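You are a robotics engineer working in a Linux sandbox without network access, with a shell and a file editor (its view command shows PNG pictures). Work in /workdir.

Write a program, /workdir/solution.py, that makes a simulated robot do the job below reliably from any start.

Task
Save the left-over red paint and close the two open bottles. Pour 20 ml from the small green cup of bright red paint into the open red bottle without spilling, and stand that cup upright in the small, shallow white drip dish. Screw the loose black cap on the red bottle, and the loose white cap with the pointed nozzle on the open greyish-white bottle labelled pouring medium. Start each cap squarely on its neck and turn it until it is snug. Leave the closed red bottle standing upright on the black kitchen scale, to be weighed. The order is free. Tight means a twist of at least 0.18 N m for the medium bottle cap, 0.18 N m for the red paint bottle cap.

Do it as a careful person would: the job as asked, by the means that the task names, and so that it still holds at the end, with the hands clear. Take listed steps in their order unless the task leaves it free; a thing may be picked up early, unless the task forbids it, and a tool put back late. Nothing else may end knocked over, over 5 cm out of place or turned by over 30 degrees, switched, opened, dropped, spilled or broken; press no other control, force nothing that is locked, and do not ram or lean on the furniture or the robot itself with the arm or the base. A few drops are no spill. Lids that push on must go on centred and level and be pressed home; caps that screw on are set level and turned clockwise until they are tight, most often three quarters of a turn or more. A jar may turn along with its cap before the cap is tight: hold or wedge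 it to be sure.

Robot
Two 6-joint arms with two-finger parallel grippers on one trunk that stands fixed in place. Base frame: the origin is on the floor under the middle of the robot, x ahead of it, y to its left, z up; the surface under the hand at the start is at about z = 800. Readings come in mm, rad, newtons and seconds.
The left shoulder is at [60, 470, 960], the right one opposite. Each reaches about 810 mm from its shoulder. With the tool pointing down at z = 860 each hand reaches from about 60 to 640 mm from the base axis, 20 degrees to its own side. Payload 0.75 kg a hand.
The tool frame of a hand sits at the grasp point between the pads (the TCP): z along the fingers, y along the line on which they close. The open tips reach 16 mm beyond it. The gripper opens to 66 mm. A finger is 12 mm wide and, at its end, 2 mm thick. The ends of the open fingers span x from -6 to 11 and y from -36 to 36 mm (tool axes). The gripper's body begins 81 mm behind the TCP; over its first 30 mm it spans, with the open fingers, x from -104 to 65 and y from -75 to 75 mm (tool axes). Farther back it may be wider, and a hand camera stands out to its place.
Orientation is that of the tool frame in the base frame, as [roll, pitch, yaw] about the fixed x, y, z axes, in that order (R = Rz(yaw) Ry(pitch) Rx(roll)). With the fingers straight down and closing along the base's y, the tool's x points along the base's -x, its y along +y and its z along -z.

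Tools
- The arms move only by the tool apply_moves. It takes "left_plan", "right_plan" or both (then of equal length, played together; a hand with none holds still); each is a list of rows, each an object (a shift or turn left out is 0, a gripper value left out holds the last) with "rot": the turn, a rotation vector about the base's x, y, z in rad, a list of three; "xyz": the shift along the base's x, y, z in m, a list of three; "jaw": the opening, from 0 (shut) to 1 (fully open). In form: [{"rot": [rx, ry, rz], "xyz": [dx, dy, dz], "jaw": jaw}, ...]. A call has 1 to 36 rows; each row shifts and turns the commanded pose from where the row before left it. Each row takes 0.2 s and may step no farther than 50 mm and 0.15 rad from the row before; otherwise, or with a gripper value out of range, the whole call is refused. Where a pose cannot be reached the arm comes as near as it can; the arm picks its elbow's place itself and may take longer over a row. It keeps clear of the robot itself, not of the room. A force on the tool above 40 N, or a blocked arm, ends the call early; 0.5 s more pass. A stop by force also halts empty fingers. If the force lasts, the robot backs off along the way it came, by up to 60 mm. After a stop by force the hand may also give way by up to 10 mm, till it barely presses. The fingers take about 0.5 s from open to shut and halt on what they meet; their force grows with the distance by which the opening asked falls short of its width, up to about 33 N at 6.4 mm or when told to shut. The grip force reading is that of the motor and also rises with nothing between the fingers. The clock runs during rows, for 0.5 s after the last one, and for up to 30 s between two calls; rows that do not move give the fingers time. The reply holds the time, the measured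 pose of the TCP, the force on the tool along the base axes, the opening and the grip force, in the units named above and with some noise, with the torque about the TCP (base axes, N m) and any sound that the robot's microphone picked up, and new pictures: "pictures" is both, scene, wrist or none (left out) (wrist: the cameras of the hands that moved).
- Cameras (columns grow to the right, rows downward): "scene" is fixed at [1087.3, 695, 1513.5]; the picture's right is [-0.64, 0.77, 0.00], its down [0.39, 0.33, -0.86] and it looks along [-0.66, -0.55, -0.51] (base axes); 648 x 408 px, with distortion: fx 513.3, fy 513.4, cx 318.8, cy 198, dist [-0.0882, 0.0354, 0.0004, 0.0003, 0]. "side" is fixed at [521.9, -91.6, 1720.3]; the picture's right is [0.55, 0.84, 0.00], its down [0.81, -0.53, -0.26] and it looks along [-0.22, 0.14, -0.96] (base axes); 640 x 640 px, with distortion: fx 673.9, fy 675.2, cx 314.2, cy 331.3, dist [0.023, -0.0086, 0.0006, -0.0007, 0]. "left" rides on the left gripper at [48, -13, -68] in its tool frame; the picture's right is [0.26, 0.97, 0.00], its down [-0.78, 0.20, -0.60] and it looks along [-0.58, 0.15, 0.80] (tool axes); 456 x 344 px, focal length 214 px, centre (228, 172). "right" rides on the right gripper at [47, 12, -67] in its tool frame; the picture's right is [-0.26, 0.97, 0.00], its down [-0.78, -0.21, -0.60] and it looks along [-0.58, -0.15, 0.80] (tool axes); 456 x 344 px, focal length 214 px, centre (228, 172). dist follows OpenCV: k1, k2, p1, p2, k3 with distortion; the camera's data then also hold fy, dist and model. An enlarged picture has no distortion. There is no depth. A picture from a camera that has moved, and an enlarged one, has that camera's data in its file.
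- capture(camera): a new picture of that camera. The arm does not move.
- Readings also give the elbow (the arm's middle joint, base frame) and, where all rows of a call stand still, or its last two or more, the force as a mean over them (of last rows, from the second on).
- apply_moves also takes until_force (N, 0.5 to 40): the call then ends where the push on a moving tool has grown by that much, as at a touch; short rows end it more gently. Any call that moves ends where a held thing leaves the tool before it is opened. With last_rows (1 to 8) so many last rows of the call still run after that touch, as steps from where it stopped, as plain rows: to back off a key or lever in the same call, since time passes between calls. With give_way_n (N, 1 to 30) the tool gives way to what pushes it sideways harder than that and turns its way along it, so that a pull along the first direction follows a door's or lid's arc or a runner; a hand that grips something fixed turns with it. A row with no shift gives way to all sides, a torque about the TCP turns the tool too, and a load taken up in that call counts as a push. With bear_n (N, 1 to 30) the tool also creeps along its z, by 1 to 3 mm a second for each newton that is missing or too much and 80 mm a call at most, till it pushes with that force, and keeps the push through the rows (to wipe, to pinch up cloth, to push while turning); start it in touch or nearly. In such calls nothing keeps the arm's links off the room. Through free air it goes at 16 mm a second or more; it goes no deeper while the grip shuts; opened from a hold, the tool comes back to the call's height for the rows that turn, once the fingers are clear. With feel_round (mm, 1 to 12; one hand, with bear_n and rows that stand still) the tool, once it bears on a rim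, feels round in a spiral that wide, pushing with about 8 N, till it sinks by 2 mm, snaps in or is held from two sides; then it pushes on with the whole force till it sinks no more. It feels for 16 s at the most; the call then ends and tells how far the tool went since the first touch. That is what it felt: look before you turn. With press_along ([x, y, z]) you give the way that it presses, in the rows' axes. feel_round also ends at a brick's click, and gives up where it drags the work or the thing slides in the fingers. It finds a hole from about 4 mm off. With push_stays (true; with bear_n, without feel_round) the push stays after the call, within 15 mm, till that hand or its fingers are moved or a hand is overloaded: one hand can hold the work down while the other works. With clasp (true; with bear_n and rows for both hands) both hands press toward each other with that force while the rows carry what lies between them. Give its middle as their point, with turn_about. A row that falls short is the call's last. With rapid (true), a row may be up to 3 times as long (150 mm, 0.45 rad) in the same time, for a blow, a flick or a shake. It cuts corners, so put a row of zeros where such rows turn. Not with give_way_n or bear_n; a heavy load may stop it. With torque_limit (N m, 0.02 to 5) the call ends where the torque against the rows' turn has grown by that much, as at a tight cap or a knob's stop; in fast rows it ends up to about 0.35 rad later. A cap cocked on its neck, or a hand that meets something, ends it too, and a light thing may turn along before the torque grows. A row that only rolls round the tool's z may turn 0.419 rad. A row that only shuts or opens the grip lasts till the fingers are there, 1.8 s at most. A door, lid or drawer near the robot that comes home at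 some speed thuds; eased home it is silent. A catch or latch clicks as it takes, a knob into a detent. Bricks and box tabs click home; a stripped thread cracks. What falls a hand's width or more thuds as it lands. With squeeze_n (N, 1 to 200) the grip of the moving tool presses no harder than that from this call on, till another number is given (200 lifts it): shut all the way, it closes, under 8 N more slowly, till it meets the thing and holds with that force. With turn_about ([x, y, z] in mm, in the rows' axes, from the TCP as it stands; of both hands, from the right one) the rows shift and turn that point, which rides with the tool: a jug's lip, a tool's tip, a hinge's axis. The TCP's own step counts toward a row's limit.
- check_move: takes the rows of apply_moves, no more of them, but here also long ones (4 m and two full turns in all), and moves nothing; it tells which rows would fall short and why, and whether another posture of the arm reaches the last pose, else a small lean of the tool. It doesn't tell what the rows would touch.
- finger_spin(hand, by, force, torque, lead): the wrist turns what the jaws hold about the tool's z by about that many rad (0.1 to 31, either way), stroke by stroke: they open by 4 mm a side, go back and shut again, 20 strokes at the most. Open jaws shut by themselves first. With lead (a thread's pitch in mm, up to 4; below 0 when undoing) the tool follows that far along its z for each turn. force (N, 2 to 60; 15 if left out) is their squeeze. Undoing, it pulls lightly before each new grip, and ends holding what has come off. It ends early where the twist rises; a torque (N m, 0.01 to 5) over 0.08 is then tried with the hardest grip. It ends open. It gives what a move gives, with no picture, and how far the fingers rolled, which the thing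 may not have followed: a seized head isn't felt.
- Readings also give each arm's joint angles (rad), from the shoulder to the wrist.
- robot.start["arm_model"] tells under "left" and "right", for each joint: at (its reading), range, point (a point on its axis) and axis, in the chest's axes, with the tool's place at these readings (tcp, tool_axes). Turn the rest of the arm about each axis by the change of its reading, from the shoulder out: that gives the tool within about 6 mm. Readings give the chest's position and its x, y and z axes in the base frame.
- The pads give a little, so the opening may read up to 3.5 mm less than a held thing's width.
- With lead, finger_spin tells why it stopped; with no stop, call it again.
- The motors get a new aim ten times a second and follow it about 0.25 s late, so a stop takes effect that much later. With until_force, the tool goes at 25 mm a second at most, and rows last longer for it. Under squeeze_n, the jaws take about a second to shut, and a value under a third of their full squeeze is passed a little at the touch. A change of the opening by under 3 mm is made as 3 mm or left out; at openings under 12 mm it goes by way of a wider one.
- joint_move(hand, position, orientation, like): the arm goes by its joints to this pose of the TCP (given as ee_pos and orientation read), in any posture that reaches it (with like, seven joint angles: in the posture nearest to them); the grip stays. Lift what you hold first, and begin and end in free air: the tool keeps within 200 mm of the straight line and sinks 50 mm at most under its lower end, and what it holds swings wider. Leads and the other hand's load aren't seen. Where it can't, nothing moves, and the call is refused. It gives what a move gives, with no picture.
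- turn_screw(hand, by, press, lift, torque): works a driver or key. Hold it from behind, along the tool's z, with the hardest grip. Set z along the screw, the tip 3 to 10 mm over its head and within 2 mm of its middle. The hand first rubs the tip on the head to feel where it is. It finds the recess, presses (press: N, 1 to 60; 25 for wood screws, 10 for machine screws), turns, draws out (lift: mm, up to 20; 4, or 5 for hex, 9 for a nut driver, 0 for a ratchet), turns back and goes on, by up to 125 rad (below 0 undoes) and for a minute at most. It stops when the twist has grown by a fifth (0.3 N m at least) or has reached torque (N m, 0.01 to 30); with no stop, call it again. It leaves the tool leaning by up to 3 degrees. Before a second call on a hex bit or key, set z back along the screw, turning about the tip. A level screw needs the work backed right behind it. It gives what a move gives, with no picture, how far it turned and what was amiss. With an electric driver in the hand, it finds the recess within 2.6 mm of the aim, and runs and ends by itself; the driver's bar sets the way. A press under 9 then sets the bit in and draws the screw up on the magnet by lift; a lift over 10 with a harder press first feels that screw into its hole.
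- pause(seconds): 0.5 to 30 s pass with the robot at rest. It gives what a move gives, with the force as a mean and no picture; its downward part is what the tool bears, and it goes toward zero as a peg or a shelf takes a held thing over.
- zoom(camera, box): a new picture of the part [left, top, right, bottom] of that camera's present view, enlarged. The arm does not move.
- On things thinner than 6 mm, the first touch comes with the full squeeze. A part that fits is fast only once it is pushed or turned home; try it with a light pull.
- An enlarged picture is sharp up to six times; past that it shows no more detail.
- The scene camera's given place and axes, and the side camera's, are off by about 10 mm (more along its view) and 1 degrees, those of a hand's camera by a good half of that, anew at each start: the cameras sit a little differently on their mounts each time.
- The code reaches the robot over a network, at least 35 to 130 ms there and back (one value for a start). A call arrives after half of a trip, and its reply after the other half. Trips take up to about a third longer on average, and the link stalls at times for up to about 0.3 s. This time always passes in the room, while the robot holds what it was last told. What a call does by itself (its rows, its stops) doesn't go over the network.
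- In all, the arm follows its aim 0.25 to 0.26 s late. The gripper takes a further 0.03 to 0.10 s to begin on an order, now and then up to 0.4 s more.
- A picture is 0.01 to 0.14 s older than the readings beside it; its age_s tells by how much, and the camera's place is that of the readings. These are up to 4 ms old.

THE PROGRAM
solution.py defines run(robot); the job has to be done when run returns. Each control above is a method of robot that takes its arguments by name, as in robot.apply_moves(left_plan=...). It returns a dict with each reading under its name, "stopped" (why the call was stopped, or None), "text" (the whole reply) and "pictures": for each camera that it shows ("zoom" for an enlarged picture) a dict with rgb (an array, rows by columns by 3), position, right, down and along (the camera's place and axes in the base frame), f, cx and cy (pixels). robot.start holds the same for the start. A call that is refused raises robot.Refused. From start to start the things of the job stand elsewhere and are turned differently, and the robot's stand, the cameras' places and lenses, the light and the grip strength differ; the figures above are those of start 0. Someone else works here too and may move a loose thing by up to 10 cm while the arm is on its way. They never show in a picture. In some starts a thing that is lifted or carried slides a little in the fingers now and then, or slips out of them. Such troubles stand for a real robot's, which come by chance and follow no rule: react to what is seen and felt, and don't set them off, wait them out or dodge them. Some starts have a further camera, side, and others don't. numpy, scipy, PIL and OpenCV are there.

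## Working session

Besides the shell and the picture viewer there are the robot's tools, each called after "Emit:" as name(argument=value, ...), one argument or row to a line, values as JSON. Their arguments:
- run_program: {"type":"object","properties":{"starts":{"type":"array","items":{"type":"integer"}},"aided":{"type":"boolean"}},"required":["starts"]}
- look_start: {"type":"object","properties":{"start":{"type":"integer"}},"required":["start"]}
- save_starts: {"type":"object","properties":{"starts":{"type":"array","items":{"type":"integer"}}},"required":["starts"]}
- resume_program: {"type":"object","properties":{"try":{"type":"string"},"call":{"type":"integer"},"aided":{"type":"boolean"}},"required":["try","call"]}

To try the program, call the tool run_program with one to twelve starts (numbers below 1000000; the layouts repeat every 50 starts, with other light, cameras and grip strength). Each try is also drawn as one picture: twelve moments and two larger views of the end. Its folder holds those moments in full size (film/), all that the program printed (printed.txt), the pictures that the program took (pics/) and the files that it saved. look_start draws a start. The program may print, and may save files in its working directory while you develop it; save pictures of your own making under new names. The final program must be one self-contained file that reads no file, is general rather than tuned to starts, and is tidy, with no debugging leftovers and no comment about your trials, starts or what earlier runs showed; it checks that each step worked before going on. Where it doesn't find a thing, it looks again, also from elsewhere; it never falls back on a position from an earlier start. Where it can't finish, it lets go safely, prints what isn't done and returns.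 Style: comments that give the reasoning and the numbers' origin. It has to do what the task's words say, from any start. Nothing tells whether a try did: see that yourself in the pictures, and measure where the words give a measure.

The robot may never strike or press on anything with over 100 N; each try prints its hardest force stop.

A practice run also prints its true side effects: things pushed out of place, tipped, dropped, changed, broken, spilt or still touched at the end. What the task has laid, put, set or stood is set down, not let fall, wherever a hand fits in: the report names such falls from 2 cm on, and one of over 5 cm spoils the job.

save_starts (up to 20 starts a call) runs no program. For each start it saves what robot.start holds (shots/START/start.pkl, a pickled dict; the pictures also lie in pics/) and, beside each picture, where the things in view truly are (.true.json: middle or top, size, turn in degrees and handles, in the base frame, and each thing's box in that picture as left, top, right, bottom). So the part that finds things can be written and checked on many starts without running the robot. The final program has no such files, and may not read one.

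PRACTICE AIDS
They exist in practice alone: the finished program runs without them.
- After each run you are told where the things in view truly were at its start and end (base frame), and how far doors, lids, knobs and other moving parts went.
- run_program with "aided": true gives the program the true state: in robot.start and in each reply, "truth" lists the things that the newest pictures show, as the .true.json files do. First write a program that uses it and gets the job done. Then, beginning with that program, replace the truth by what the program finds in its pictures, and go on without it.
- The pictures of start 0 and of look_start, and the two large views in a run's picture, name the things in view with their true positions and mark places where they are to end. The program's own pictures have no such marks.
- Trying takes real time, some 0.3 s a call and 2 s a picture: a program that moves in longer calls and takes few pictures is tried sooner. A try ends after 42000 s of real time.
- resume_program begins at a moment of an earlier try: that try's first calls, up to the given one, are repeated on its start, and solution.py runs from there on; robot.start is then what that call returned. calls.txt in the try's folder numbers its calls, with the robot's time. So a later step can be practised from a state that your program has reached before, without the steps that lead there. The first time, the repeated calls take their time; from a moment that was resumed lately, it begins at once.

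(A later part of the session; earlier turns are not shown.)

```bash
cat /tmp/bash_jobs.1000/ecb98fb91f08/stdout | tail -80; cd /workdir; wc -l dev/src/*.py solution.py
```

```text
0 | | L:red0.0 L:cup0.3 | | L:red0.0 L:red1.5 R:bla0.0 | L:red0.0 | R:med0.6 L:med1.5 R:whi0.0 | R:med0.6 | (4.0, 'stand the cup in the dish', 'left') 1189 34s
2 | | L:red0.3 L:cup0.3 | | L:red0.0 L:red1.5 R:bla0.0 | L:red0.0 | R:med0.0 L:med1.5 R:whi0.0 | R:med0.3 | (4.0, 'pour 20 ml into the red bottle', 'left') 1217 47s
4 | | L:red0.0 L:cup0.0 | | L:med0.9 L:red0.0 L:red1.5 R:bla0.0 | L:red0.0 | L:med0.3 L:med1.5 R:whi0.0 | R:med0.3 | (4.0, 'stand the cup in the dish', 'left') 1380 58s
6 | | L:red0.3 L:cup0.0 | | L:red0.0 L:red1.5 R:bla0.0 | L:red0.0 | R:med0.3 L:med1.5 R:whi0.0 | R:med0.3 | (4.0, 'pour 20 ml into the red bottle', 'left') 1230 35s
8 | | L:red0.6 L:cup0.0 | | L:red0.0 L:red1.5 R:bla0.0 | L:red0.0 | R:med0.0 L:med1.5 R:whi0.0 | R:med0.0 | (4.0, 'stand the cup in the dish', 'left') 1251 45s
10 | | L:red0.3 L:cup0.6 | | R:bla0.6 L:red0.0 L:red1.5 R:bla0.0 | L:red0.0 | L:med1.5 R:whi0.0 | | (4.0, 'pour 20 ml into the red bottle', 'left') 1193 66s
12 | | L:red0.3 L:cup0.0 | | L:red0.0 L:red1.5 R:bla0.0 | L:red0.0 | R:med0.0 L:med1.5 R:whi0.0 | R:med0.3 | (4.0, 'stand the cup in the dish', 'left') 1202 39s
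14 | | L:red0.6 L:cup0.0 | | L:red0.0 L:red1.5 R:bla0.0 | L:red0.0 | R:med0.0 L:med1.5 R:whi0.0 | R:med0.0 | (4.0, 'stand the cup in the dish', 'left') 1224 52s
16 | | L:red0.0 L:cup0.3 | | L:red0.0 L:red1.5 R:bla0.0 | L:red0.0 | R:med0.3 L:med1.5 R:whi0.0 | R:med0.3 | (4.0, 'pour 20 ml into the red bottle', 'left') 1235 51s
18 | | L:red0.6 L:cup0.6 | | L:red0.6 L:red1.5 R:bla0.0 | L:red0.6 | R:med0.0 L:med1.5 R:whi0.0 | | (5.0, 'pour 20 ml into the red bottle', 'left') 1106 32s
20 | | L:red0.3 L:cup0.3 | | L:red0.0 L:red1.5 R:bla0.0 | L:red0.0 | R:med0.3 L:med1.5 R:whi0.0 | R:med0.3 | (4.0, 'stand the cup in the dish', 'left') 1233 37s
22 | | L:red0.0 L:cup0.3 | | L:red0.0 L:red1.5 R:bla0.0 | L:red0.0 | R:med0.6 L:med1.5 R:whi0.0 | R:med0.6 | (4.4, 'pour 20 ml into the red bottle', 'left') 1198 39s
24 | | L:red0.6 L:cup0.6 | | L:red0.0 L:red1.5 R:bla0.0 | L:red0.0 | R:med0.0 L:med1.5 R:whi0.0 | R:med0.0 | (4.0, 'pour 20 ml into the red bottle', 'left') 1221 36s
26 | | L:red0.3 L:cup0.3 | | L:red0.0 L:red1.5 R:bla0.0 | L:red0.0 | R:med0.6 L:med1.5 R:whi0.0 | R:med0.6 | (4.0, 'pour 20 ml into the red bottle', 'left') 1217 50s
28 | | L:red0.3 L:cup0.3 | | L:red0.0 L:red1.5 R:bla0.0 | L:red0.0 | R:med0.3 L:med1.5 R:whi0.0 | R:med0.3 | (4.4, 'pour 20 ml into the red bottle', 'left') 1219 37s
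30 | | L:red0.3 L:cup0.0 | | L:red0.0 L:red1.5 R:bla0.0 | L:red0.0 | R:med0.3 L:med1.5 R:whi0.0 | R:med0.3 | (4.0, 'stand the cup in the dish', 'left') 1186 37s
32 | | L:red0.3 L:cup0.3 | | L:red0.0 L:red1.5 R:bla0.0 | L:red0.0 | R:med0.3 L:med1.5 R:whi0.0 | R:med0.3 | (4.8, 'pour 20 ml into the red bottle', 'left') 1196 33s
34 | | L:red0.3 L:cup0.6 | | L:red0.0 L:red1.5 R:bla0.0 | L:red0.0 | R:med0.3 L:med1.5 R:whi0.0 | R:med0.3 | (4.0, 'pour 20 ml into the red bottle', 'left') 1199 37s
36 | | L:red0.3 L:cup0.6 | | L:red0.0 L:red1.5 R:bla0.0 | L:red0.0 | R:med0.3 L:med1.5 R:whi0.0 | R:med0.6 | (4.4, 'pour 20 ml into the red bottle', 'left') 1220 34s
38 | | L:red0.6 L:cup0.3 | | L:red0.0 L:red1.5 R:bla0.0 | L:red0.0 | R:med0.0 L:med1.5 R:whi0.0 | R:med0.3 | (4.4, 'pour 20 ml into the red bottle', 'left') 1199 37s
40 | | L:red0.6 L:cup0.3 | | L:red0.0 L:red1.5 R:bla0.0 | L:red0.0 | R:med0.3 L:med1.5 R:whi0.0 | R:med0.3 | (4.8, 'pour 20 ml into the red bottle', 'left') 1230 39s
42 | | L:red0.3 L:cup0.3 | | L:red0.0 L:red1.5 R:bla0.0 | L:red0.0 | R:med0.3 L:med1.5 R:whi0.0 | R:med0.3 | (4.8, 'pour 20 ml into the red bottle', 'left') 1225 32s
44 | | L:red0.3 L:cup0.3 | | L:red0.0 L:red1.5 R:bla0.0 | L:red0.0 | R:med0.3 L:med1.5 R:whi0.0 | R:med0.3 | (4.4, 'pour 20 ml into the red bottle', 'left') 1211 39s
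46 | | L:red0.6 L:cup0.0 | | L:red0.3 L:red1.5 R:bla0.0 | L:red0.3 | R:med0.0 L:med1.5 R:whi0.0 | R:med0.0 | (4.0, 'pour 20 ml into the red bottle', 'left') 1245 54s
48 | | L:red0.3 L:cup0.3 | | L:red0.0 L:red1.5 R:bla0.0 | L:red0.0 | R:med0.0 L:med1.5 R:whi0.0 | R:med0.3 | (4.0, 'pour 20 ml into the red bottle', 'left') 1231 43s
1 | | L:red0.3 R:cup0.3 L:cup0.6 | | L:red0.0 L:red1.5 R:bla0.0 | L:red0.0 | R:med0.3 L:med1.5 R:whi0.0 | R:med0.3 | (4.0, 'pour 20 ml into the red bottle', 'right') 1329 52s
3 | | L:red0.3 L:cup0.0 | | L:red0.0 L:red1.5 R:bla0.0 | L:red0.0 | R:med0.3 L:med1.5 R:whi0.0 | R:med0.3 | (4.0, 'stand the cup in the dish', 'left') 1243 51s
5 | | L:red0.0 L:cup0.0 | L:cup0.6 | L:bla0.6 L:red0.0 L:red1.5 R:bla0.0 | L:red0.0 | L:med1.5 R:whi0.0 | | (4.0, 'stand the cup in the dish', 'left') 1292 58s
7 | | L:red0.6 L:cup0.6 | | L:red0.3 L:red1.5 R:bla0.0 | L:red0.3 | R:med0.3 L:med1.5 R:whi0.0 | | (4.0, 'pour 20 ml into the red bottle', 'left') 1137 33s
9 | | L:red0.6 L:cup0.6 | | L:red0.0 L:red1.5 R:bla0.0 | L:red0.0 | R:med0.6 L:med1.5 R:whi0.0 | R:med0.6 | (4.4, 'pour 20 ml into the red bottle', 'left') 1211 31s
11 | | L:red0.3 L:cup0.3 | | L:bla0.6 L:red0.0 L:red1.5 R:bla0.0 | L:red0.0 | R:med0.0 L:med1.5 R:whi0.0 | R:med0.0 | (4.0, 'pour 20 ml into the red bottle', 'left') 1341 71s
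13 | | L:red0.6 L:cup0.0 | L:cup0.6 | L:red0.0 L:red1.5 R:bla0.0 | L:red0.0 | R:med0.0 L:med1.5 R:whi0.0 | R:med0.0 | (4.0, 'stand the cup in the dish', 'left') 1329 39s
15 | | L:red0.0 L:cup0.0 | | L:red0.0 L:red1.5 R:bla0.0 | L:red0.0 | R:med0.3 L:med1.5 R:whi0.0 | R:med0.3 | (4.0, 'stand the cup in the dish', 'left') 1262 40s
17 | | L:red0.6 L:cup0.3 | | L:red0.0 L:red1.5 R:bla0.0 | L:red0.0 | R:med0.0 L:med1.5 R:whi0.0 | R:med0.3 | (4.4, 'pour 20 ml into the red bottle', 'left') 1253 43s
19 | | L:red0.6 L:cup0.3 | | L:red0.0 L:red1.5 R:bla0.0 | L:red0.0 | R:med0.0 L:med1.5 R:whi0.0 | R:med0.0 | (4.4, 'pour 20 ml into the red bottle', 'left') 1227 44s
21 | | L:red0.3 L:cup0.3 | | L:red0.0 L:red1.5 R:bla0.0 | L:red0.0 | R:med0.6 L:med1.5 R:whi0.0 | R:med0.6 | (4.0, 'pour 20 ml into the red bottle', 'left') 1219 38s
23 | | L:red0.6 L:cup0.3 | R:cup0.6 | R:bla0.6 L:red0.3 L:red1.5 R:bla0.0 | L:red0.3 | R:med0.0 L:med1.5 R:whi0.0 | R:med0.0 | (4.8, 'pour 20 ml into the red bottle', 'left') 1408 53s
25 | | L:red0.3 L:cup0.0 | | L:red0.0 L:red1.5 R:bla0.0 | L:red0.0 | R:med0.3 L:med1.5 R:whi0.0 | R:med0.3 | (4.0, 'stand the cup in the dish', 'left') 1271 47s
27 | | L:red0.6 L:cup0.3 | | L:red0.0 L:red1.5 R:bla0.0 | L:red0.0 | R:med0.0 L:med1.5 R:whi0.0 | R:med0.0 | (4.0, 'pour 20 ml into the red bottle', 'left') 1248 45s
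29 | | L:red0.0 L:cup0.3 | | L:bla0.6 L:red0.0 L:red1.5 R:bla0.0 | L:red0.0 | R:med0.3 L:med1.5 R:whi0.0 | R:med0.3 | (4.0, 'pour 20 ml into the red bottle', 'left') 1341 61s
31 | | L:red0.3 L:cup0.3 | | L:red0.0 L:red1.5 R:bla0.0 | L:red0.0 | R:med0.3 L:med1.5 R:whi0.0 | R:med0.3 | (4.0, 'pour 20 ml into the red bottle', 'left') 1228 55s
33 | | L:red0.3 L:cup0.3 | R:cup0.6 | L:bla0.6 L:red0.0 L:red1.5 R:bla0.0 | L:red0.0 | L:med1.5 R:whi0.0 | | (4.0, 'pour 20 ml into the red bottle', 'left') 1282 53s
35 | | L:red0.6 L:cup0.3 | | L:red0.6 L:red1.5 R:bla0.0 | L:red0.6 | R:med0.0 L:med1.5 R:whi0.0 | R:med0.0 | (4.8, 'pour 20 ml into the red bottle', 'left') 1202 31s
37 | | L:red0.6 L:cup0.0 | | L:red0.0 L:red1.5 R:bla0.0 | L:red0.0 | R:med0.3 L:med1.5 R:whi0.0 | R:med0.3 | (4.0, 'stand the cup in the dish', 'left') 1247 47s
39 | | L:red0.6 L:cup0.0 | | L:red0.3 L:red1.5 R:bla0.0 | L:red0.3 | R:med0.0 L:med1.5 R:whi0.0 | R:med0.0 | (4.0, 'stand the cup in the dish', 'left') 1235 48s
41 | | L:red0.3 L:cup0.3 | | L:bla0.6 L:red0.0 L:red1.5 R:bla0.0 | L:red0.0 | L:med1.5 R:whi0.0 | | (4.8, 'pour 20 ml into the red bottle', 'left') 1131 53s
43 | | L:red0.3 L:cup0.0 | L:cup0.6 | L:red0.3 L:red1.5 R:bla0.0 | L:red0.3 | R:med0.3 L:med1.5 R:whi0.0 | R:med0.3 | (4.0, 'stand the cup in the dish', 'left') 1368 36s
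45 | | L:red0.6 L:cup0.3 | | L:red0.0 L:red1.5 R:bla0.0 | L:red0.0 | R:med0.0 L:med1.5 R:whi0.0 | R:med0.0 | (4.0, 'pour 20 ml into the red bottle', 'left') 1231 46s
47 | | L:red0.3 L:cup0.0 | | L:red0.0 L:red1.5 R:bla0.0 | L:red0.0 | R:med0.0 L:med1.5 R:whi0.0 | R:med0.0 | (4.0, 'pour 20 ml into the red bottle', 'left') 1214 34s
49 | | L:red0.0 L:cup0.0 | L:cup0.6 | L:bla0.6 L:red0.0 L:red1.5 R:bla0.0 | L:red0.0 | R:med0.6 L:med1.5 R:whi0.0 | R:med0.6 | (4.0, 'stand the cup in the dish', 'left') 1477 60s
    20 dev/src/00_head.py
   123 dev/src/10_geom.py
   131 dev/src/20_table.py
   384 dev/src/30_arm.py
   135 dev/src/40_link.py
   123 dev/src/50_shape.py
    89 dev/src/55_things.py
   234 dev/src/60_find.py
    43 dev/src/65_scale.py
   361 dev/src/70_plan.py
   443 dev/src/80_job.py
  2086 solution.py
  4172 total
```

```bash
cd /workdir; cat dev/src/80_job.py
```

```text
# ---------------------------------------------------------------- handling things

class Hands:
    """Takes, carries and sets down things, and checks each of these steps."""

    def __init__(self, robot):
        self.link = Link(robot)
        self.arms = {name: Arm(self.link, name) for name in ("left", "right")}
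        self.eyes = Eyes(self.link, self.arms)
        self.world = World(self.eyes)
        self.planner = None

    def travel(self, arm, goal):
        for q in Room(self.world, arm).route(goal):
            arm.swing(q)

    def park(self, arm):
        if abs(arm.parking - arm.joints).max() > 0.15:
            self.travel(arm, arm.parking)
            arm.reset(arm.parking)

    def look_closer(self):
        """Pictures from the free hands, high over the table."""
        views = []
        for arm in self.arms.values():
            if not arm.load:
                for q in survey_joints(arm):
                    self.travel(arm, q)
                    views.append(self.eyes.look(arm))
                self.park(arm)
        return views

    def look_around(self):
        """The first time, this calibrates the cameras and the arms."""
        self.world.find_all(self.eyes.overview() if self.eyes.ready else self.eyes.survey(), self.look_closer)
        self.planner = self.planner or Planner(self.world)

    def make_reachable(self, thing, *plans):
        """For a thing at which no plan(pose) has a stance: brings it elsewhere, or a bottle out of its way."""
        for plan in plans:
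            stopover = self.planner.stopover(thing, plan)
            if stopover:
                return self.bring(thing, *stopover, direct=True)
        move = self.planner.out_of_the_way(thing)
        if not move:
            raise Trouble(f"no hand can get at the {thing.name} as it stands")
        self.bring(*move, direct=True)

    def grasp(self, thing, plan, squeeze=None):
        """Closes a hand on a thing in the stance that plan(pose) chooses, and returns that arm."""
        for _ in range(5):
            stance = plan(thing.pose)
            for arm in self.planner.free_arms():
                if not stance or arm is not stance.arm:
                    self.park(arm)
            if not stance:
                self.make_reachable(thing, plan)
                continue
            arm, back = stance.arm, drawn_back(thing, stance.grip)
            arm.jaws(OPEN)
            self.travel(arm, stance.joints)
            arm.settle(thing.pose * back, within=3)
            if self.world.refresh(arm, thing) or self.world.measure(thing, arm):
                continue
            # The fingertips are lined up just before they pass the thing, and again at the grip.
            arm.go(thing.pose * back.shifted(back.axis * 15), 50, within=1, height=2)
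            arm.go(thing.pose * stance.grip, 50, within=1, height=1.2)
            arm.load, thing.home = thing, thing.home or thing.pose
            arm.jaws(0, squeeze or thing.squeeze)
            # The pads give up to 3.5 mm, and a paper cup some more.
            width = 2 * np.interp(stance.grip.at(PAD)[2], thing.shape.heights, thing.shape.radii.mean(1))
            if not -8 < arm.gap - width < 4:
                raise Trouble(f"the fingers closed to {arm.gap:.0f} mm on the {thing.name}, which is {width:.0f} mm wide")
            # Closing has drawn the thing, or the soft arm, to the middle between the fingers.
            thing.carrier, thing.held, thing.width = arm, arm.pose.inverse() * thing.pose, arm.gap
            thing.held.p[1] -= thing.held.at(UP * stance.grip.at(PAD)[2])[1]
            return arm
        raise Trouble(f"the {thing.name} can't be gripped")

    def take(self, thing, plan):
        arm = self.grasp(thing, plan)
        arm.go(arm.pose.shifted(UP * HOVER), 40, within=3)
        self.check_hold(arm)
        return arm

    @staticmethod
    def check_hold(arm):
        if arm.gap < arm.load.width - 6:
            raise Trouble(f"the {arm.load.name} has slipped out of the fingers")

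    def carry(self, arm, goal):
        thing = arm.load
        way = Room(self.world, arm, [thing]).carry(thing, thing.held.inverse(), arm.pose, arm.joints, goal)
        if way is None:
            raise Trouble(f"there is no free way for the {thing.name}")
        for pose in way:
            arm.go(pose, 90, within=4)
            self.check_hold(arm)

    def delivery(self, arm, place, yaws=AROUND):
        thing = arm.load
        return Room(self.world, arm, [thing]).delivery(thing, thing.held.inverse(), arm.pose, arm.joints, place, yaws)

    def put(self, arm, place, yaws=AROUND, support=None):
        """Stands the carried thing at a place, which is in the support's frame if there is one."""
        def target():
            return support.pose.at(place) if support else place
        thing = arm.load
        for _ in range(4):
            stance = self.delivery(arm, target(), yaws)
            if not stance:
                raise Trouble(f"the {thing.name} can't be set down there as it is held")
            self.carry(arm, stance.pose.shifted(UP * HOVER))
            if not self.world.refresh(arm, support):
                break
        if support and support.round:
            self.world.measure(support, arm)
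        self.world.measure_held(thing, arm)
        goal = Pose(target(), stance.pose.R)
        for _ in range(3):
            # Lined up once above the dish's rim and once inside it, the thing is set down with a light touch.
            grip = thing.held.inverse()
            for height in (13, 5):
                arm.go(goal.shifted(UP * height) * grip, 25, within=1, height=2, point=thing.held.p)
            for _ in range(3):
                arm.line(goal.shifted(-UP * 1.5) * grip, 15)
                if thing.pose.p[2] < goal.p[2] + 1:
                    break
            self.check_hold(arm)
            # What has met something on its way down stays high, or has turned between the fingers.
            self.world.measure_held(thing, arm)
            if thing.upright and thing.pose.p[2] < goal.p[2] + 4:
                return self.release(arm)
            arm.line(arm.pose.shifted(UP * HOVER), 30)
        raise Trouble(f"the {thing.name} comes down on something")

    def release(self, arm):
        """Opens the hand on a standing thing, draws it back and parks it."""
        thing = arm.load
        if thing.carrier is arm:
            thing.rest, thing.carrier = self.world.stood(thing), None
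        arm.jaws(OPEN)
        arm.load = None
        back = thing.pose * drawn_back(thing, thing.pose.inverse() * arm.pose)
        # At the end of its reach the arm has to draw in as well.
        ways = [back.shifted(-inward * heading(bearing(back.p - arm.kin.shoulder))) for inward in (0, 8, 20)]
        arm.line(next((way for way in ways if arm.straight(arm.pose, way, 60, arm.joints)), back), 60)
        self.park(arm)

    def bring(self, thing, place, yaws=AROUND, support=None, direct=False):
        """Moves a thing to a place, by way of another unless direct, and sees that it stands there."""
        def target():
            return support.pose.at(place) if support else place

        def plan(pose):
            stance = self.planner.transfer(thing, pose, target(), yaws)
            if direct and not stance:
                raise Trouble(f"no hand can move the {thing.name}")
            return stance
        if thing.carrier and not self.delivery(thing.carrier, target(), yaws):
            self.set_aside(thing.carrier)
        self.put(thing.carrier or self.take(thing, plan), place, yaws, support)
        self.world.measure(thing)

    def set_aside(self, arm):
        for place in self.planner.spots(arm.load)[::2]:
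            if self.delivery(arm, place):
                return self.put(arm, place)
        raise Trouble(f"there is no room to set the {arm.load.name} down")

    def let_go(self):
        """Leaves both hands empty and parked, whatever they were doing; the higher hand goes first.
        What is in the air is set down, not dropped."""
        for arm in sorted(self.arms.values(), key=lambda arm: -arm.pose.p[2]):
            thing = arm.load
            if (thing and thing.carrier is arm and arm.gap > thing.width - 6
                    and thing.pose.p[2] > self.world.on_surface(thing.pose.p, thing)[2] + 4):
                self.set_aside(arm)
            elif thing:
                self.release(arm)
            self.park(arm)


# ---------------------------------------------------------------- the job

ML = 20
DENSITY = 1.33  # g/ml, from weighing known volumes of this paint on the scale
TIGHT = 0.3  # N m: the 0.18 asked, and a margin for the running friction that the stop counts in
# A cap drops this far (mm) over its neck to the thread, and goes down by so much more till it is tight.
DROP, THREAD = 9.4, 4.0


class Job(Hands):
    def __init__(self, robot):
        super().__init__(robot)
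        self.scale, self.cup, self.dish, self.red, self.medium = map(
            self.world.things.get, ("scale", "cup", "dish", "red bottle", "medium bottle"))
        self.caps = {self.red: self.world.things["black cap"], self.medium: self.world.things["white cap"]}
        self.tare = None  # the scale's reading before any paint was poured
        self.tilted = 22  # how far the cup has been emptied (degrees); filled to 1 cm below its rim it runs at 24

    def steps(self):
        return [("find the things", self.look_around),
                ("pour 20 ml into the red bottle", self.pour),
                ("stand the cup in the dish", self.cup_to_dish),
                ("close the red bottle", partial(self.close, self.red)),
                ("stand the red bottle on the scale", self.red_to_scale),
                ("close the medium bottle", partial(self.close, self.medium)),
                ("put the medium bottle back", self.medium_home),
                ("see that all is still in place", self.last_look)]

    def red_to_scale(self):
        if norm(self.red.pose.p - self.scale.pose.at(PAN)) > 30:
            self.bring(self.red, PAN, support=self.scale)

    def cup_to_dish(self):
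        if not self.world.cup_in_dish():
            self.bring(self.cup, UP * DISH_FLOOR, support=self.dish)
        if not self.world.cup_in_dish():
            raise Trouble("the cup doesn't stand squarely in the dish")

    def medium_home(self):
        """It was only moved to be worked on, so it goes back where it stood, facing as it did."""
        home = self.medium.home
        off = self.medium.pose.minus(home)
        if norm(off[:3]) > 30 or norm(off[3:]) > 0.35:
            places = home.p + np.array(list(product((0, -15, 15), (0, -15, 15), [0])))
            for place in self.planner.free(self.medium, places, home.p, 8)[:1]:
                self.bring(self.medium, place, bearing(home.R[:, 0]) + np.array([0, -0.12, 0.12]))

    def last_look(self):
        self.look_around()
        self.cup_to_dish()
        self.red_to_scale()

    # -------- pouring

    def weigh(self, cameras):
        """The scale's reading or None, from the first of the cameras that shows it; that one moves to the front."""
        for name in list(cameras):
            view = self.eyes.close_up(name, self.scale.pose.at(DISPLAY), 45)
            grams = view and read_display(view, self.scale.pose)
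            if grams is not None:
                cameras.sort(key=lambda camera: camera != name)
                return grams
        return None

    def tip(self, arm, pouring, start, end, rate):
        """Tilts the cup from start to end (degrees) at a rate (degrees a second)."""
        tilts = start + (end - start) * arm.eased(abs(end - start) / (0.2 * rate))
        path = arm.kin.trace([pouring.cup(degrees) * self.cup.held.inverse() for degrees in tilts], arm.joints)
        if path is None:
            raise Trouble("the arm can't tilt the cup so far")
        arm.follow(path, rest=0)

    def pour(self):
        """The bottle stands on the scale, so that the scale tells how much has gone in."""
        def poured():
            for _ in range(3):
                grams = self.weigh(cameras)
                if grams is not None:
                    self.tare = grams if self.tare is None else self.tare
                    return (grams - self.tare) / DENSITY
            raise Trouble("no camera can read the scale")
        self.red_to_scale()
        arm = self.take(self.cup, self.planner.pour_grip)
        for _ in range(4):
            best = self.planner.pouring(Room(self.world, arm, [self.cup]), self.cup.held.inverse(), arm.pose, arm.joints)
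            if not best:
                raise Trouble("the cup can't be brought to the bottle as it is held")
            _, pouring, path = best
            self.carry(arm, pouring.ready())
            if not self.world.refresh(arm, self.red):
                break
        if norm(self.red.pose.p - self.scale.pose.at(PAN)) > 50:
            raise Trouble("the red bottle no longer stands on the scale's pan")
        watcher = self.planner.free_arms()[0]
        cameras = [watcher.name, *self.eyes.fixed]
        watcher.jaws(OPEN)
        for lookout in self.planner.lookouts(watcher, arm, path):
            self.travel(watcher, lookout)
            self.eyes.look(watcher)
            if self.weigh(cameras[:1]) is not None:
                break
        for doses in count():
            ml = poured()  # this reading is sure, since the cup is too far off to touch the bottle
            if ml > ML - 2:
                print(f"{ml:.1f} ml poured")
                return self.park(watcher)
            if doses == 3:
                raise Trouble(f"only {ml:.0f} ml have arrived in the bottle")
            self.world.measure(self.red, arm, watcher)
            self.world.measure_held(self.cup, arm, watcher)
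            arm.go(pouring.cup(0) * self.cup.held.inverse(), 30, within=2)
            self.dose(arm, pouring, poured, ml)
            arm.line(pouring.ready() * self.cup.held.inverse(), 30)

    def dose(self, arm, pouring, poured, first):
        """Tilts in steps till paint runs; what has run out at that tilt then tells the tilt for the
        rest. No step is under 6 degrees, because the thick paint stalls at the lip after smaller ones."""
        tilt, ml = 0, first
        self.tilted -= 4  # the cup may sit a little differently than the last time
        try:
            while ml < ML - 2:
                if self.tilted >= Pouring.TILT[-1]:
                    raise Trouble(f"the cup is empty after {ml:.0f} ml")
                self.tilted = max(self.tilted + 6, pouring.tilt_for(self.tilted, ML - ml) if ml > first + 1.5 else 0)
                self.tip(arm, pouring, tilt, self.tilted, 8)
                tilt = self.tilted
                arm.settle(pouring.cup(tilt) * self.cup.held.inverse(), 2, self.cup.held.at(Pouring.LIP), tries=2)
                self.check_hold(arm)
                readings = [poured()]
                while readings[-1] < ML - 0.5 and (len(readings) < 3 or readings[-1] > readings[-3] + 0.5):
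                    self.link.call("pause", seconds=0.7)
                    readings.append(poured())
                ml = max(readings[-2:])
        finally:
            # Tilted back a little, the cup stays over the mouth till the last drops have fallen.
            self.tip(arm, pouring, tilt, max(tilt - 15, 0), 20)
            self.link.call("pause", seconds=3)
            self.tip(arm, pouring, max(tilt - 15, 0), 0, 12)

    # -------- closing

    def close(self, bottle):
        """One hand holds the bottle on the table, since it would turn along, and the other screws."""
        cap = self.caps[bottle]
        for _ in range(4):
            works = self.planner.work_places(bottle, cap)
            _, place, holder, turner, fetch = works[0]
            if cap.joined or fetch(cap.pose):
                break
            self.make_reachable(cap, *[work.fetch for work in works])
        if place is not None:
            self.bring(bottle, place)
        self.grasp(bottle, partial(self.planner.side_hold, holder, bottle), 28)
        holder.line(holder.pose.shifted(-UP * 3), 15)  # the soft arm would let the bottle float
        if cap.joined:
            self.over_cap(bottle, cap, turner)
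        else:
            self.take(cap, partial(self.planner.cap_grip, turner, cap, [], []))
            self.start_cap(bottle, cap, turner)
        self.tighten(bottle, cap, turner)
        self.release(turner)
        self.release(holder)
        self.world.measure(bottle)

    def start_cap(self, bottle, cap, turner):
        """Sets the cap squarely on the neck and gives it half a turn; from then on it is part of the bottle."""
        def sunk():
            return (bottle.pose.at(UP * bottle.shape.height) - cap.pose.p)[2]
        for _ in range(3):
            # The hand stops short, where its camera still sees the mouth beyond the cap.
            top = self.planner.on_neck(turner, cap, bottle.pose.at(UP * bottle.shape.height))
            self.carry(turner, top.shifted(UP * 25 - top.R[:, 0] * 25) * cap.held)
            self.eyes.look(turner)
            self.world.measure_held(cap, turner)
            if cap.held.axis @ -UP < np.cos(0.08) or norm(cap.held.p[:2]) > 4:
                raise Trouble(f"the {cap.name} sits askew in the fingers")
            self.world.measure(bottle, turner)
            top = top.shifted(bottle.pose.at(UP * bottle.shape.height) - (top * cap.held).p)
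            for height in (12, 4):
                turner.go(top.shifted(UP * height), 25, within=0.9, height=2.5, point=cap.held.p, tries=3)
            turner.line(top.shifted(-UP * 3), 10)
            self.check_hold(turner)
            turner.jaws(0)
            turner.bear(6)
            if sunk() < DROP - 4:  # with under a millimetre of play, it often catches on the rim
                turner.bear(6, feel_round=4)
            if sunk() > DROP - 4:
                # A cap that is on straight runs freely for well over half a turn; a cocked one jams.
                start = turner.rolled
                if not self.screw(turner, 2.5):
                    bottle.put_on(cap, bottle.shape.height - DROP - THREAD)
                    turner.load = bottle
                    return
                turner.bear(2, start - turner.rolled - 0.1)
            turner.relax()
            turner.line(top.shifted(UP * 20), 20)
        raise Trouble(f"the {cap.name} won't go on squarely")

    def over_cap(self, bottle, cap, turner):
        """Brings the open hand round a cap that is already on its neck."""
        top = self.planner.on_neck(turner, cap, bottle.pose.at(UP * (bottle.shape.height - cap.shape.height + 2)))
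        above = turner.kin.inverse(top.shifted(UP * (cap.shape.height + 10)))
        if above is None:
            raise Trouble(f"the {cap.name} is out of reach")
        turner.jaws(OPEN)
        self.travel(turner, above)
        turner.load = bottle
        turner.go(top, 40, height=1.5)

    @staticmethod
    def screw(turner, angle):
        """Turns a cap clockwise under a light push, which follows the thread down; says whether its
        twist reached TIGHT."""
        stopped = turner.bear(5, angle, torque_limit=TIGHT)
        if stopped and "torque grew" not in stopped:
            raise Trouble(f"the {turner.name} arm was {stopped}")
        return bool(stopped)

    def tighten(self, bottle, cap, turner):
        """Turns stroke by stroke. A cap that binds in the fingers can feign a stop, so each stop is tried
        with a fresh grip and a slow stroke; as that begins without twist, it also feels all of it."""
        stopped = False
        for _ in range(7):
            turner.jaws(0)
            if abs(turner.gap - 2 * cap.shape.radius) > 4:
                raise Trouble(f"the fingers don't hold the {cap.name}")
            start, trial = turner.rolled, stopped
            stopped = self.screw(turner, 1.8 if trial else min(3.5, STROKE - start))
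            if trial and stopped and turner.rolled < start + 0.3:  # the wrist and the pads give less than that
                return
            turner.relax()
            turner.jaws(2 * cap.shape.radius + 14)
            turner.play([turner.command - turner.roll(STROKE + turner.rolled)])
            # The fingertips must stay above the cap's edge, or they would grip the bottle's shoulder.
            foot = bottle.pose.at(UP * (bottle.shape.height - cap.shape.height + 1))
            turner.settle(self.planner.on_neck(turner, cap, foot), within=2.5)
        raise Trouble(f"the {cap.name} turns and turns without getting tight")


def run(robot):
    job = Job(robot)
    steps, failures = job.steps(), 0
    while steps and failures < 4:
        try:
            if failures:
                job.let_go()
                job.look_around()
            steps[0][1]()
            steps, failures = steps[1:], 0
        except (Trouble, robot.Refused) as trouble:
            print(f"Trying to {steps[0][0]}: {trouble}")
            failures += 1
    if steps:
        try:
            job.let_go()
        except (Trouble, robot.Refused) as trouble:
            print(f"Trying to let go: {trouble}")
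        print("Not done: " + "; ".join(name for name, _ in steps))
```

```bash
cd /workdir; cat dev/src/00_head.py dev/src/10_geom.py dev/src/20_table.py; cat dev/build.sh
```

```text
from collections import namedtuple
from functools import partial
from itertools import count, product

import cv2
import numpy as np
from scipy.ndimage import maximum_filter, maximum_filter1d
from scipy.optimize import least_squares
from scipy.sparse.csgraph import dijkstra
from scipy.spatial.transform import Rotation

TABLE_Z = 800.0
OPEN = 66.0  # the fingers' widest opening (mm)
UP = np.array([0.0, 0.0, 1.0])


class Trouble(Exception):
    """A step did not work; the text says how that showed."""


# ---------------------------------------------------------------- geometry

def turn(rotvec):
    return cv2.Rodrigues(np.asarray(rotvec, float))[0]


def rotvec(matrix):
    return Rotation.from_matrix(matrix).as_rotvec()


def rot_y(a):
    c, s = np.cos(a), np.sin(a)
    return np.array([[c, 0, s], [0, 1, 0], [-s, 0, c]])


def rot_z(a):
    c, s = np.cos(a), np.sin(a)
    return np.array([[c, -s, 0], [s, c, 0], [0, 0, 1]])


def norm(v):
    return np.linalg.norm(v, axis=-1)


def unit(v):
    return v / norm(v)[..., None]


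def wrap(a):
    return (a + np.pi) % (2 * np.pi) - np.pi


def bearing(v):
    return np.arctan2(v[1], v[0])


def heading(a):
    return np.array([np.cos(a), np.sin(a), 0.0])


def jacobian(f, x, step=1e-5):
    """f(x) and its derivatives, which lie along the last axis."""
    y = f(x)
    return y, np.stack([(f(x + d) - y) / step for d in np.eye(len(x)) * step], -1)


class Pose:
    """A place p (mm) and axes R (as columns)."""

    def __init__(self, p, R=np.eye(3)):
        self.p, self.R = np.array(p, float), np.array(R, float)

    def __mul__(self, other):
        return Pose(self.at(other.p), self.R @ other.R)

    def at(self, local):
        return np.asarray(local, float) @ self.R.T + self.p

    def inverse(self):
        return Pose(-self.R.T @ self.p, self.R.T)

    def shifted(self, d):
        return Pose(self.p + d, self.R)

    def plus(self, x):
        """Shifted by x[:3] and turned about its own place by x[3:]."""
        return Pose(self.p + x[:3], turn(x[3:]) @ self.R)

    def minus(self, other):
        return np.r_[self.p - other.p, rotvec(self.R @ other.R.T)]

    def turned_about(self, point, rotation):
        return Pose(point + rotation @ (self.p - point), rotation @ self.R)

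    @property
    def axis(self):
        return self.R[:, 2]


class View:
    """A picture, freed of distortion, and the pose of its camera."""

    def __init__(self, picture):
        u, _, vt = np.linalg.svd(np.transpose([picture[k] for k in ("right", "down", "along")]))
        self.pose = Pose(picture["position"], u @ vt)
        # The given centre counts from the picture's corner, arrays from the first pixel's middle.
        self.f, self.centre = picture["f"], np.array([picture["cx"], picture["cy"]]) - 0.5
        self.K = np.array([[self.f, 0, self.centre[0]], [0, self.f, self.centre[1]], [0, 0, 1]])
        self.rgb = np.ascontiguousarray(picture["rgb"])
        if picture.get("dist") is not None:
            lens = self.K.copy()
            lens[1, 1] = picture.get("fy", self.f)
            self.rgb = cv2.undistort(self.rgb, lens, np.array(picture["dist"], float), None, self.K)
        self.size = np.array(self.rgb.shape[1::-1])

    def pixels(self, points):
        d = (np.asarray(points, float) - self.pose.p) @ self.pose.R
        return d[..., :2] / np.maximum(d[..., 2:], 1e-3) * self.f + self.centre

    def rays(self, pixels):
        flat = (np.asarray(pixels, float) - self.centre) / self.f
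        return np.concatenate([flat, np.ones_like(flat[..., :1])], -1) @ self.pose.R.T

    def on_level(self, pixels, z):
        rays = self.rays(pixels)
        return self.pose.p + rays * (z - self.pose.p[2]) / rays[..., 2:]

    def inside(self, pixels, margin=2):
        return ((pixels >= margin) & (pixels <= self.size - 1 - margin)).all(-1)

    def level_to_pixels(self, corner, step):
        """Homography from a level grid (columns along y, rows along x) to the picture."""
        return self.K @ self.pose.R.T @ np.transpose([[0, step, 0], [step, 0, 0], corner - self.pose.p])


def sample(image, pixels):
    """Bilinear values of an image at an array of pixels of any shape."""
    flat = pixels.reshape(-1, 2).astype(np.float32)
    rows = np.resize(flat, (len(flat) // 1024 + 1, 1024, 2))
    values = cv2.remap(image, rows, None, cv2.INTER_LINEAR, borderMode=cv2.BORDER_REPLICATE)
    return values.reshape((-1,) + image.shape[2:])[:len(flat)].reshape(pixels.shape[:-1] + image.shape[2:])


# ---------------------------------------------------------------- the table top as a map

class TableMap:
    """The paint marks on the table, seen from above. Any picture that shows some of them can be
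    matched to it, which gives that camera's true pose to about half a millimetre."""

    CORNER = np.array([150.0, -620.0, TABLE_Z])  # the map covers all that the hands can reach
    SIZE = np.array([720, 1240])

    def __init__(self, views):
        self.source = views[0].pose
        self.layers = {step: (np.zeros((*self.SIZE // step, 3), np.float32),
                              np.zeros(self.SIZE // step, np.float32)) for step in (1, 2)}
        for view in views:
            self.add(view)

    def add(self, view):
        """Fills what the map still lacks from a picture whose pose is right."""
        for step, (marks, known) in self.layers.items():
            new, valid = self.flatten(view, step)
            gap = valid > known
            marks[gap], known[gap] = new[gap], 1

    def flatten(self, view, step):
        """The picture laid on the table, as local contrast in brightness and two hues; logarithms
        make that the same for any exposure, colour cast and soft shadow."""
        rgb = view.rgb.astype(np.float32)
        grey = rgb.mean(2)
        rays = view.rays(np.stack(np.meshgrid(*map(np.arange, view.size)), -1))
        steep = -rays[..., 2] / norm(rays)
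        grain = (view.pose.p[2] - TABLE_Z) / view.f / np.maximum(steep, 0.01) ** 2  # mm a pixel
        # The table is pale: dark or strongly coloured pixels are the robot and the things on it.
        good = (grey > 0.45 * np.percentile(grey, 85)) & (rgb.min(2) > 0.5 * rgb.max(2))
        good = cv2.erode((good & (steep > 0.35) & (grain < 5)).astype(np.uint8), np.ones((5, 5)), borderValue=0)
        warp = view.level_to_pixels(self.CORNER, step)
        size, flags = tuple(self.SIZE[::-1] // step), cv2.INTER_LINEAR | cv2.WARP_INVERSE_MAP
        valid = cv2.warpPerspective(good * 255, warp, size, flags=flags) > 250
        valid &= np.add.outer(warp[2, 1] * np.arange(size[1]), warp[2, 0] * np.arange(size[0])) + warp[2, 2] > 0
        marks = np.zeros((*valid.shape, 3), np.float32)
        if valid.any():
            rgb = cv2.GaussianBlur(rgb, None, max(0.3, 0.5 * step / np.median(grain[good > 0])))
            x, y, w, h = cv2.boundingRect(valid.astype(np.uint8))
            part = np.s_[y:y + h, x:x + w]
            log = np.log(cv2.warpPerspective(rgb, warp, size, flags=flags)[part] + 8)
            ok = valid[part].astype(np.float32)
            tones = np.stack([0.7 * log.mean(2), log[..., 0] - log[..., 1], log[..., 2] - log[..., 1]], -1)

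            def blurred(mm):
                weight = np.maximum(cv2.GaussianBlur(ok, None, mm / step), 1e-3)
                return cv2.GaussianBlur(tones * ok[..., None], None, mm / step) / weight[..., None]

            # The marks are 2 to 10 mm wide and differ by some 3 % from what lies around them.
            marks[part] = np.tanh((blurred(1 + step / 2) - blurred(4 + 2 * step)) / 0.03) * ok[..., None]
        return marks, valid.astype(np.float32)

    def match(self, view, step, half, reach):
        """Patches of the picture, where they lie in the map, and how sharply each is fixed."""
        marks, valid = self.flatten(view, step)
        chart, known = self.layers[step]
        h, r = half // step, reach // step
        usable = (cv2.blur(valid, (2 * h + 1,) * 2) > 0.6) & (cv2.blur(known, (2 * h + 1,) * 2) > 0.3)
        seen, found, sharpness = [], [], []
        for i, j in np.argwhere(usable[h + r:-h - r:h, h + r:-h - r:h]) * h + h + r:
            score = cv2.matchTemplate(chart[i - h - r:i + h + r + 1, j - h - r:j + h + r + 1],
                                      marks[i - h:i + h + 1, j - h:j + h + 1], cv2.TM_CCORR_NORMED)
            a, b = np.unravel_index(score.argmax(), score.shape)
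            if score[a, b] < 0.3 or min(a, b) == 0 or max(a, b) == 2 * r:
                continue
            w = score[a - 1:a + 2, b - 1:b + 2].astype(float)
            mixed = (w[0, 2] + w[2, 0] - w[0, 0] - w[2, 2]) / 4
            curve = np.array([[2 * w[1, 1] - w[0, 1] - w[2, 1], mixed], [mixed, 2 * w[1, 1] - w[1, 0] - w[1, 2]]])
            values, vectors = np.linalg.eigh(curve)
            if values[0] <= 0:
                continue
            fraction = np.linalg.solve(curve, np.array([w[2, 1] - w[0, 1], w[1, 2] - w[1, 0]]) / 2)
            seen.append(self.CORNER + step * np.array([i, j, 0]))
            found.append(seen[-1] + step * np.r_[np.clip(fraction, -1, 1) + [a - r, b - r], 0])
            # A patch on a straight line is fixed across the line only; the peak's shape tells.
            sharpness.append((vectors * np.sqrt(60 * values / (1.02 - w[1, 1]))).T / step)
        return np.array(seen), np.array(found), np.array(sharpness)

    @staticmethod
    def slide(pose, points):
        """How points of the table move there, as a function of a change of their camera's pose."""
        rays = (points - pose.p) @ pose.R

        def moved(x):
            camera = pose.plus(x)
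            turned = rays @ camera.R.T
            return (camera.p + turned * (TABLE_Z - camera.p[2]) / turned[:, 2:] - points)[:, :2]
        return jacobian(moved, np.zeros(6))[1]

    def locate(self, view, doubt):
        """Corrects view.pose, which may be off by about doubt (mm, rad). Returns the normal matrix
        of the fit and how it depends on the pose of the map's own camera, or None."""
        guess, prior = view.pose, np.diag(1 / np.repeat(doubt, 3))
        stages = [(2, 24, 56), (2, 24, 14)] if doubt[0] > 4 else [(2, 24, 10)]
        for step, half, reach in stages + [(1, 18, 4)]:
            seen, found, sharpness = self.match(view, step, half, reach)
            if len(seen) < 15:
                view.pose = guess
                return None
            J, miss, off = self.slide(view.pose, seen), (found - seen)[:, :2], view.pose.minus(guess)
            x = self.consensus(J, miss, prior, off) if step == 2 else np.zeros(6)
            for _ in range(10):
                left = miss - J @ x
                if step == 1:
                    left = np.einsum("nij,nj->ni", sharpness, left)
                weight = sharpness / (1 + (norm(left) / 2) ** 2)[:, None, None]
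                A = (weight @ J).reshape(-1, 6)
                b = np.einsum("nij,nj->ni", weight, miss).ravel()
                x = np.linalg.solve(A.T @ A + prior ** 2, A.T @ b - prior ** 2 @ off)
            view.pose = view.pose.plus(x)
        view.support = (norm(left) < 2).sum()
        if view.support < max(25, 0.3 * len(seen)):
            view.pose = guess
            return None
        return A.T @ A, A.T @ (weight @ self.slide(self.source, found)).reshape(-1, 6)

    @staticmethod
    def consensus(J, miss, prior, off):
        """The change of pose that most matches agree on, tried from triples of them."""
        def solved(k):
            A = J[k].reshape(-1, 6)
            return np.linalg.solve(A.T @ A + prior ** 2, A.T @ miss[k].ravel() - prior ** 2 @ off)

        def votes(x):
            return np.exp(-norm(miss - J @ x) ** 2 / 18).sum() - 0.2 * norm(prior @ (off + x)) ** 2
        return max(map(solved, np.random.default_rng(0).integers(len(J), size=(300, 3))), key=votes)


#!/bin/bash
# build.sh [extra files]: library (+ extras) -> solution.py
cd /workdir; cat dev/src/*.py > dev/lib.py; cat dev/lib.py "$@" > solution.py; python3 -m py_compile solution.py
```

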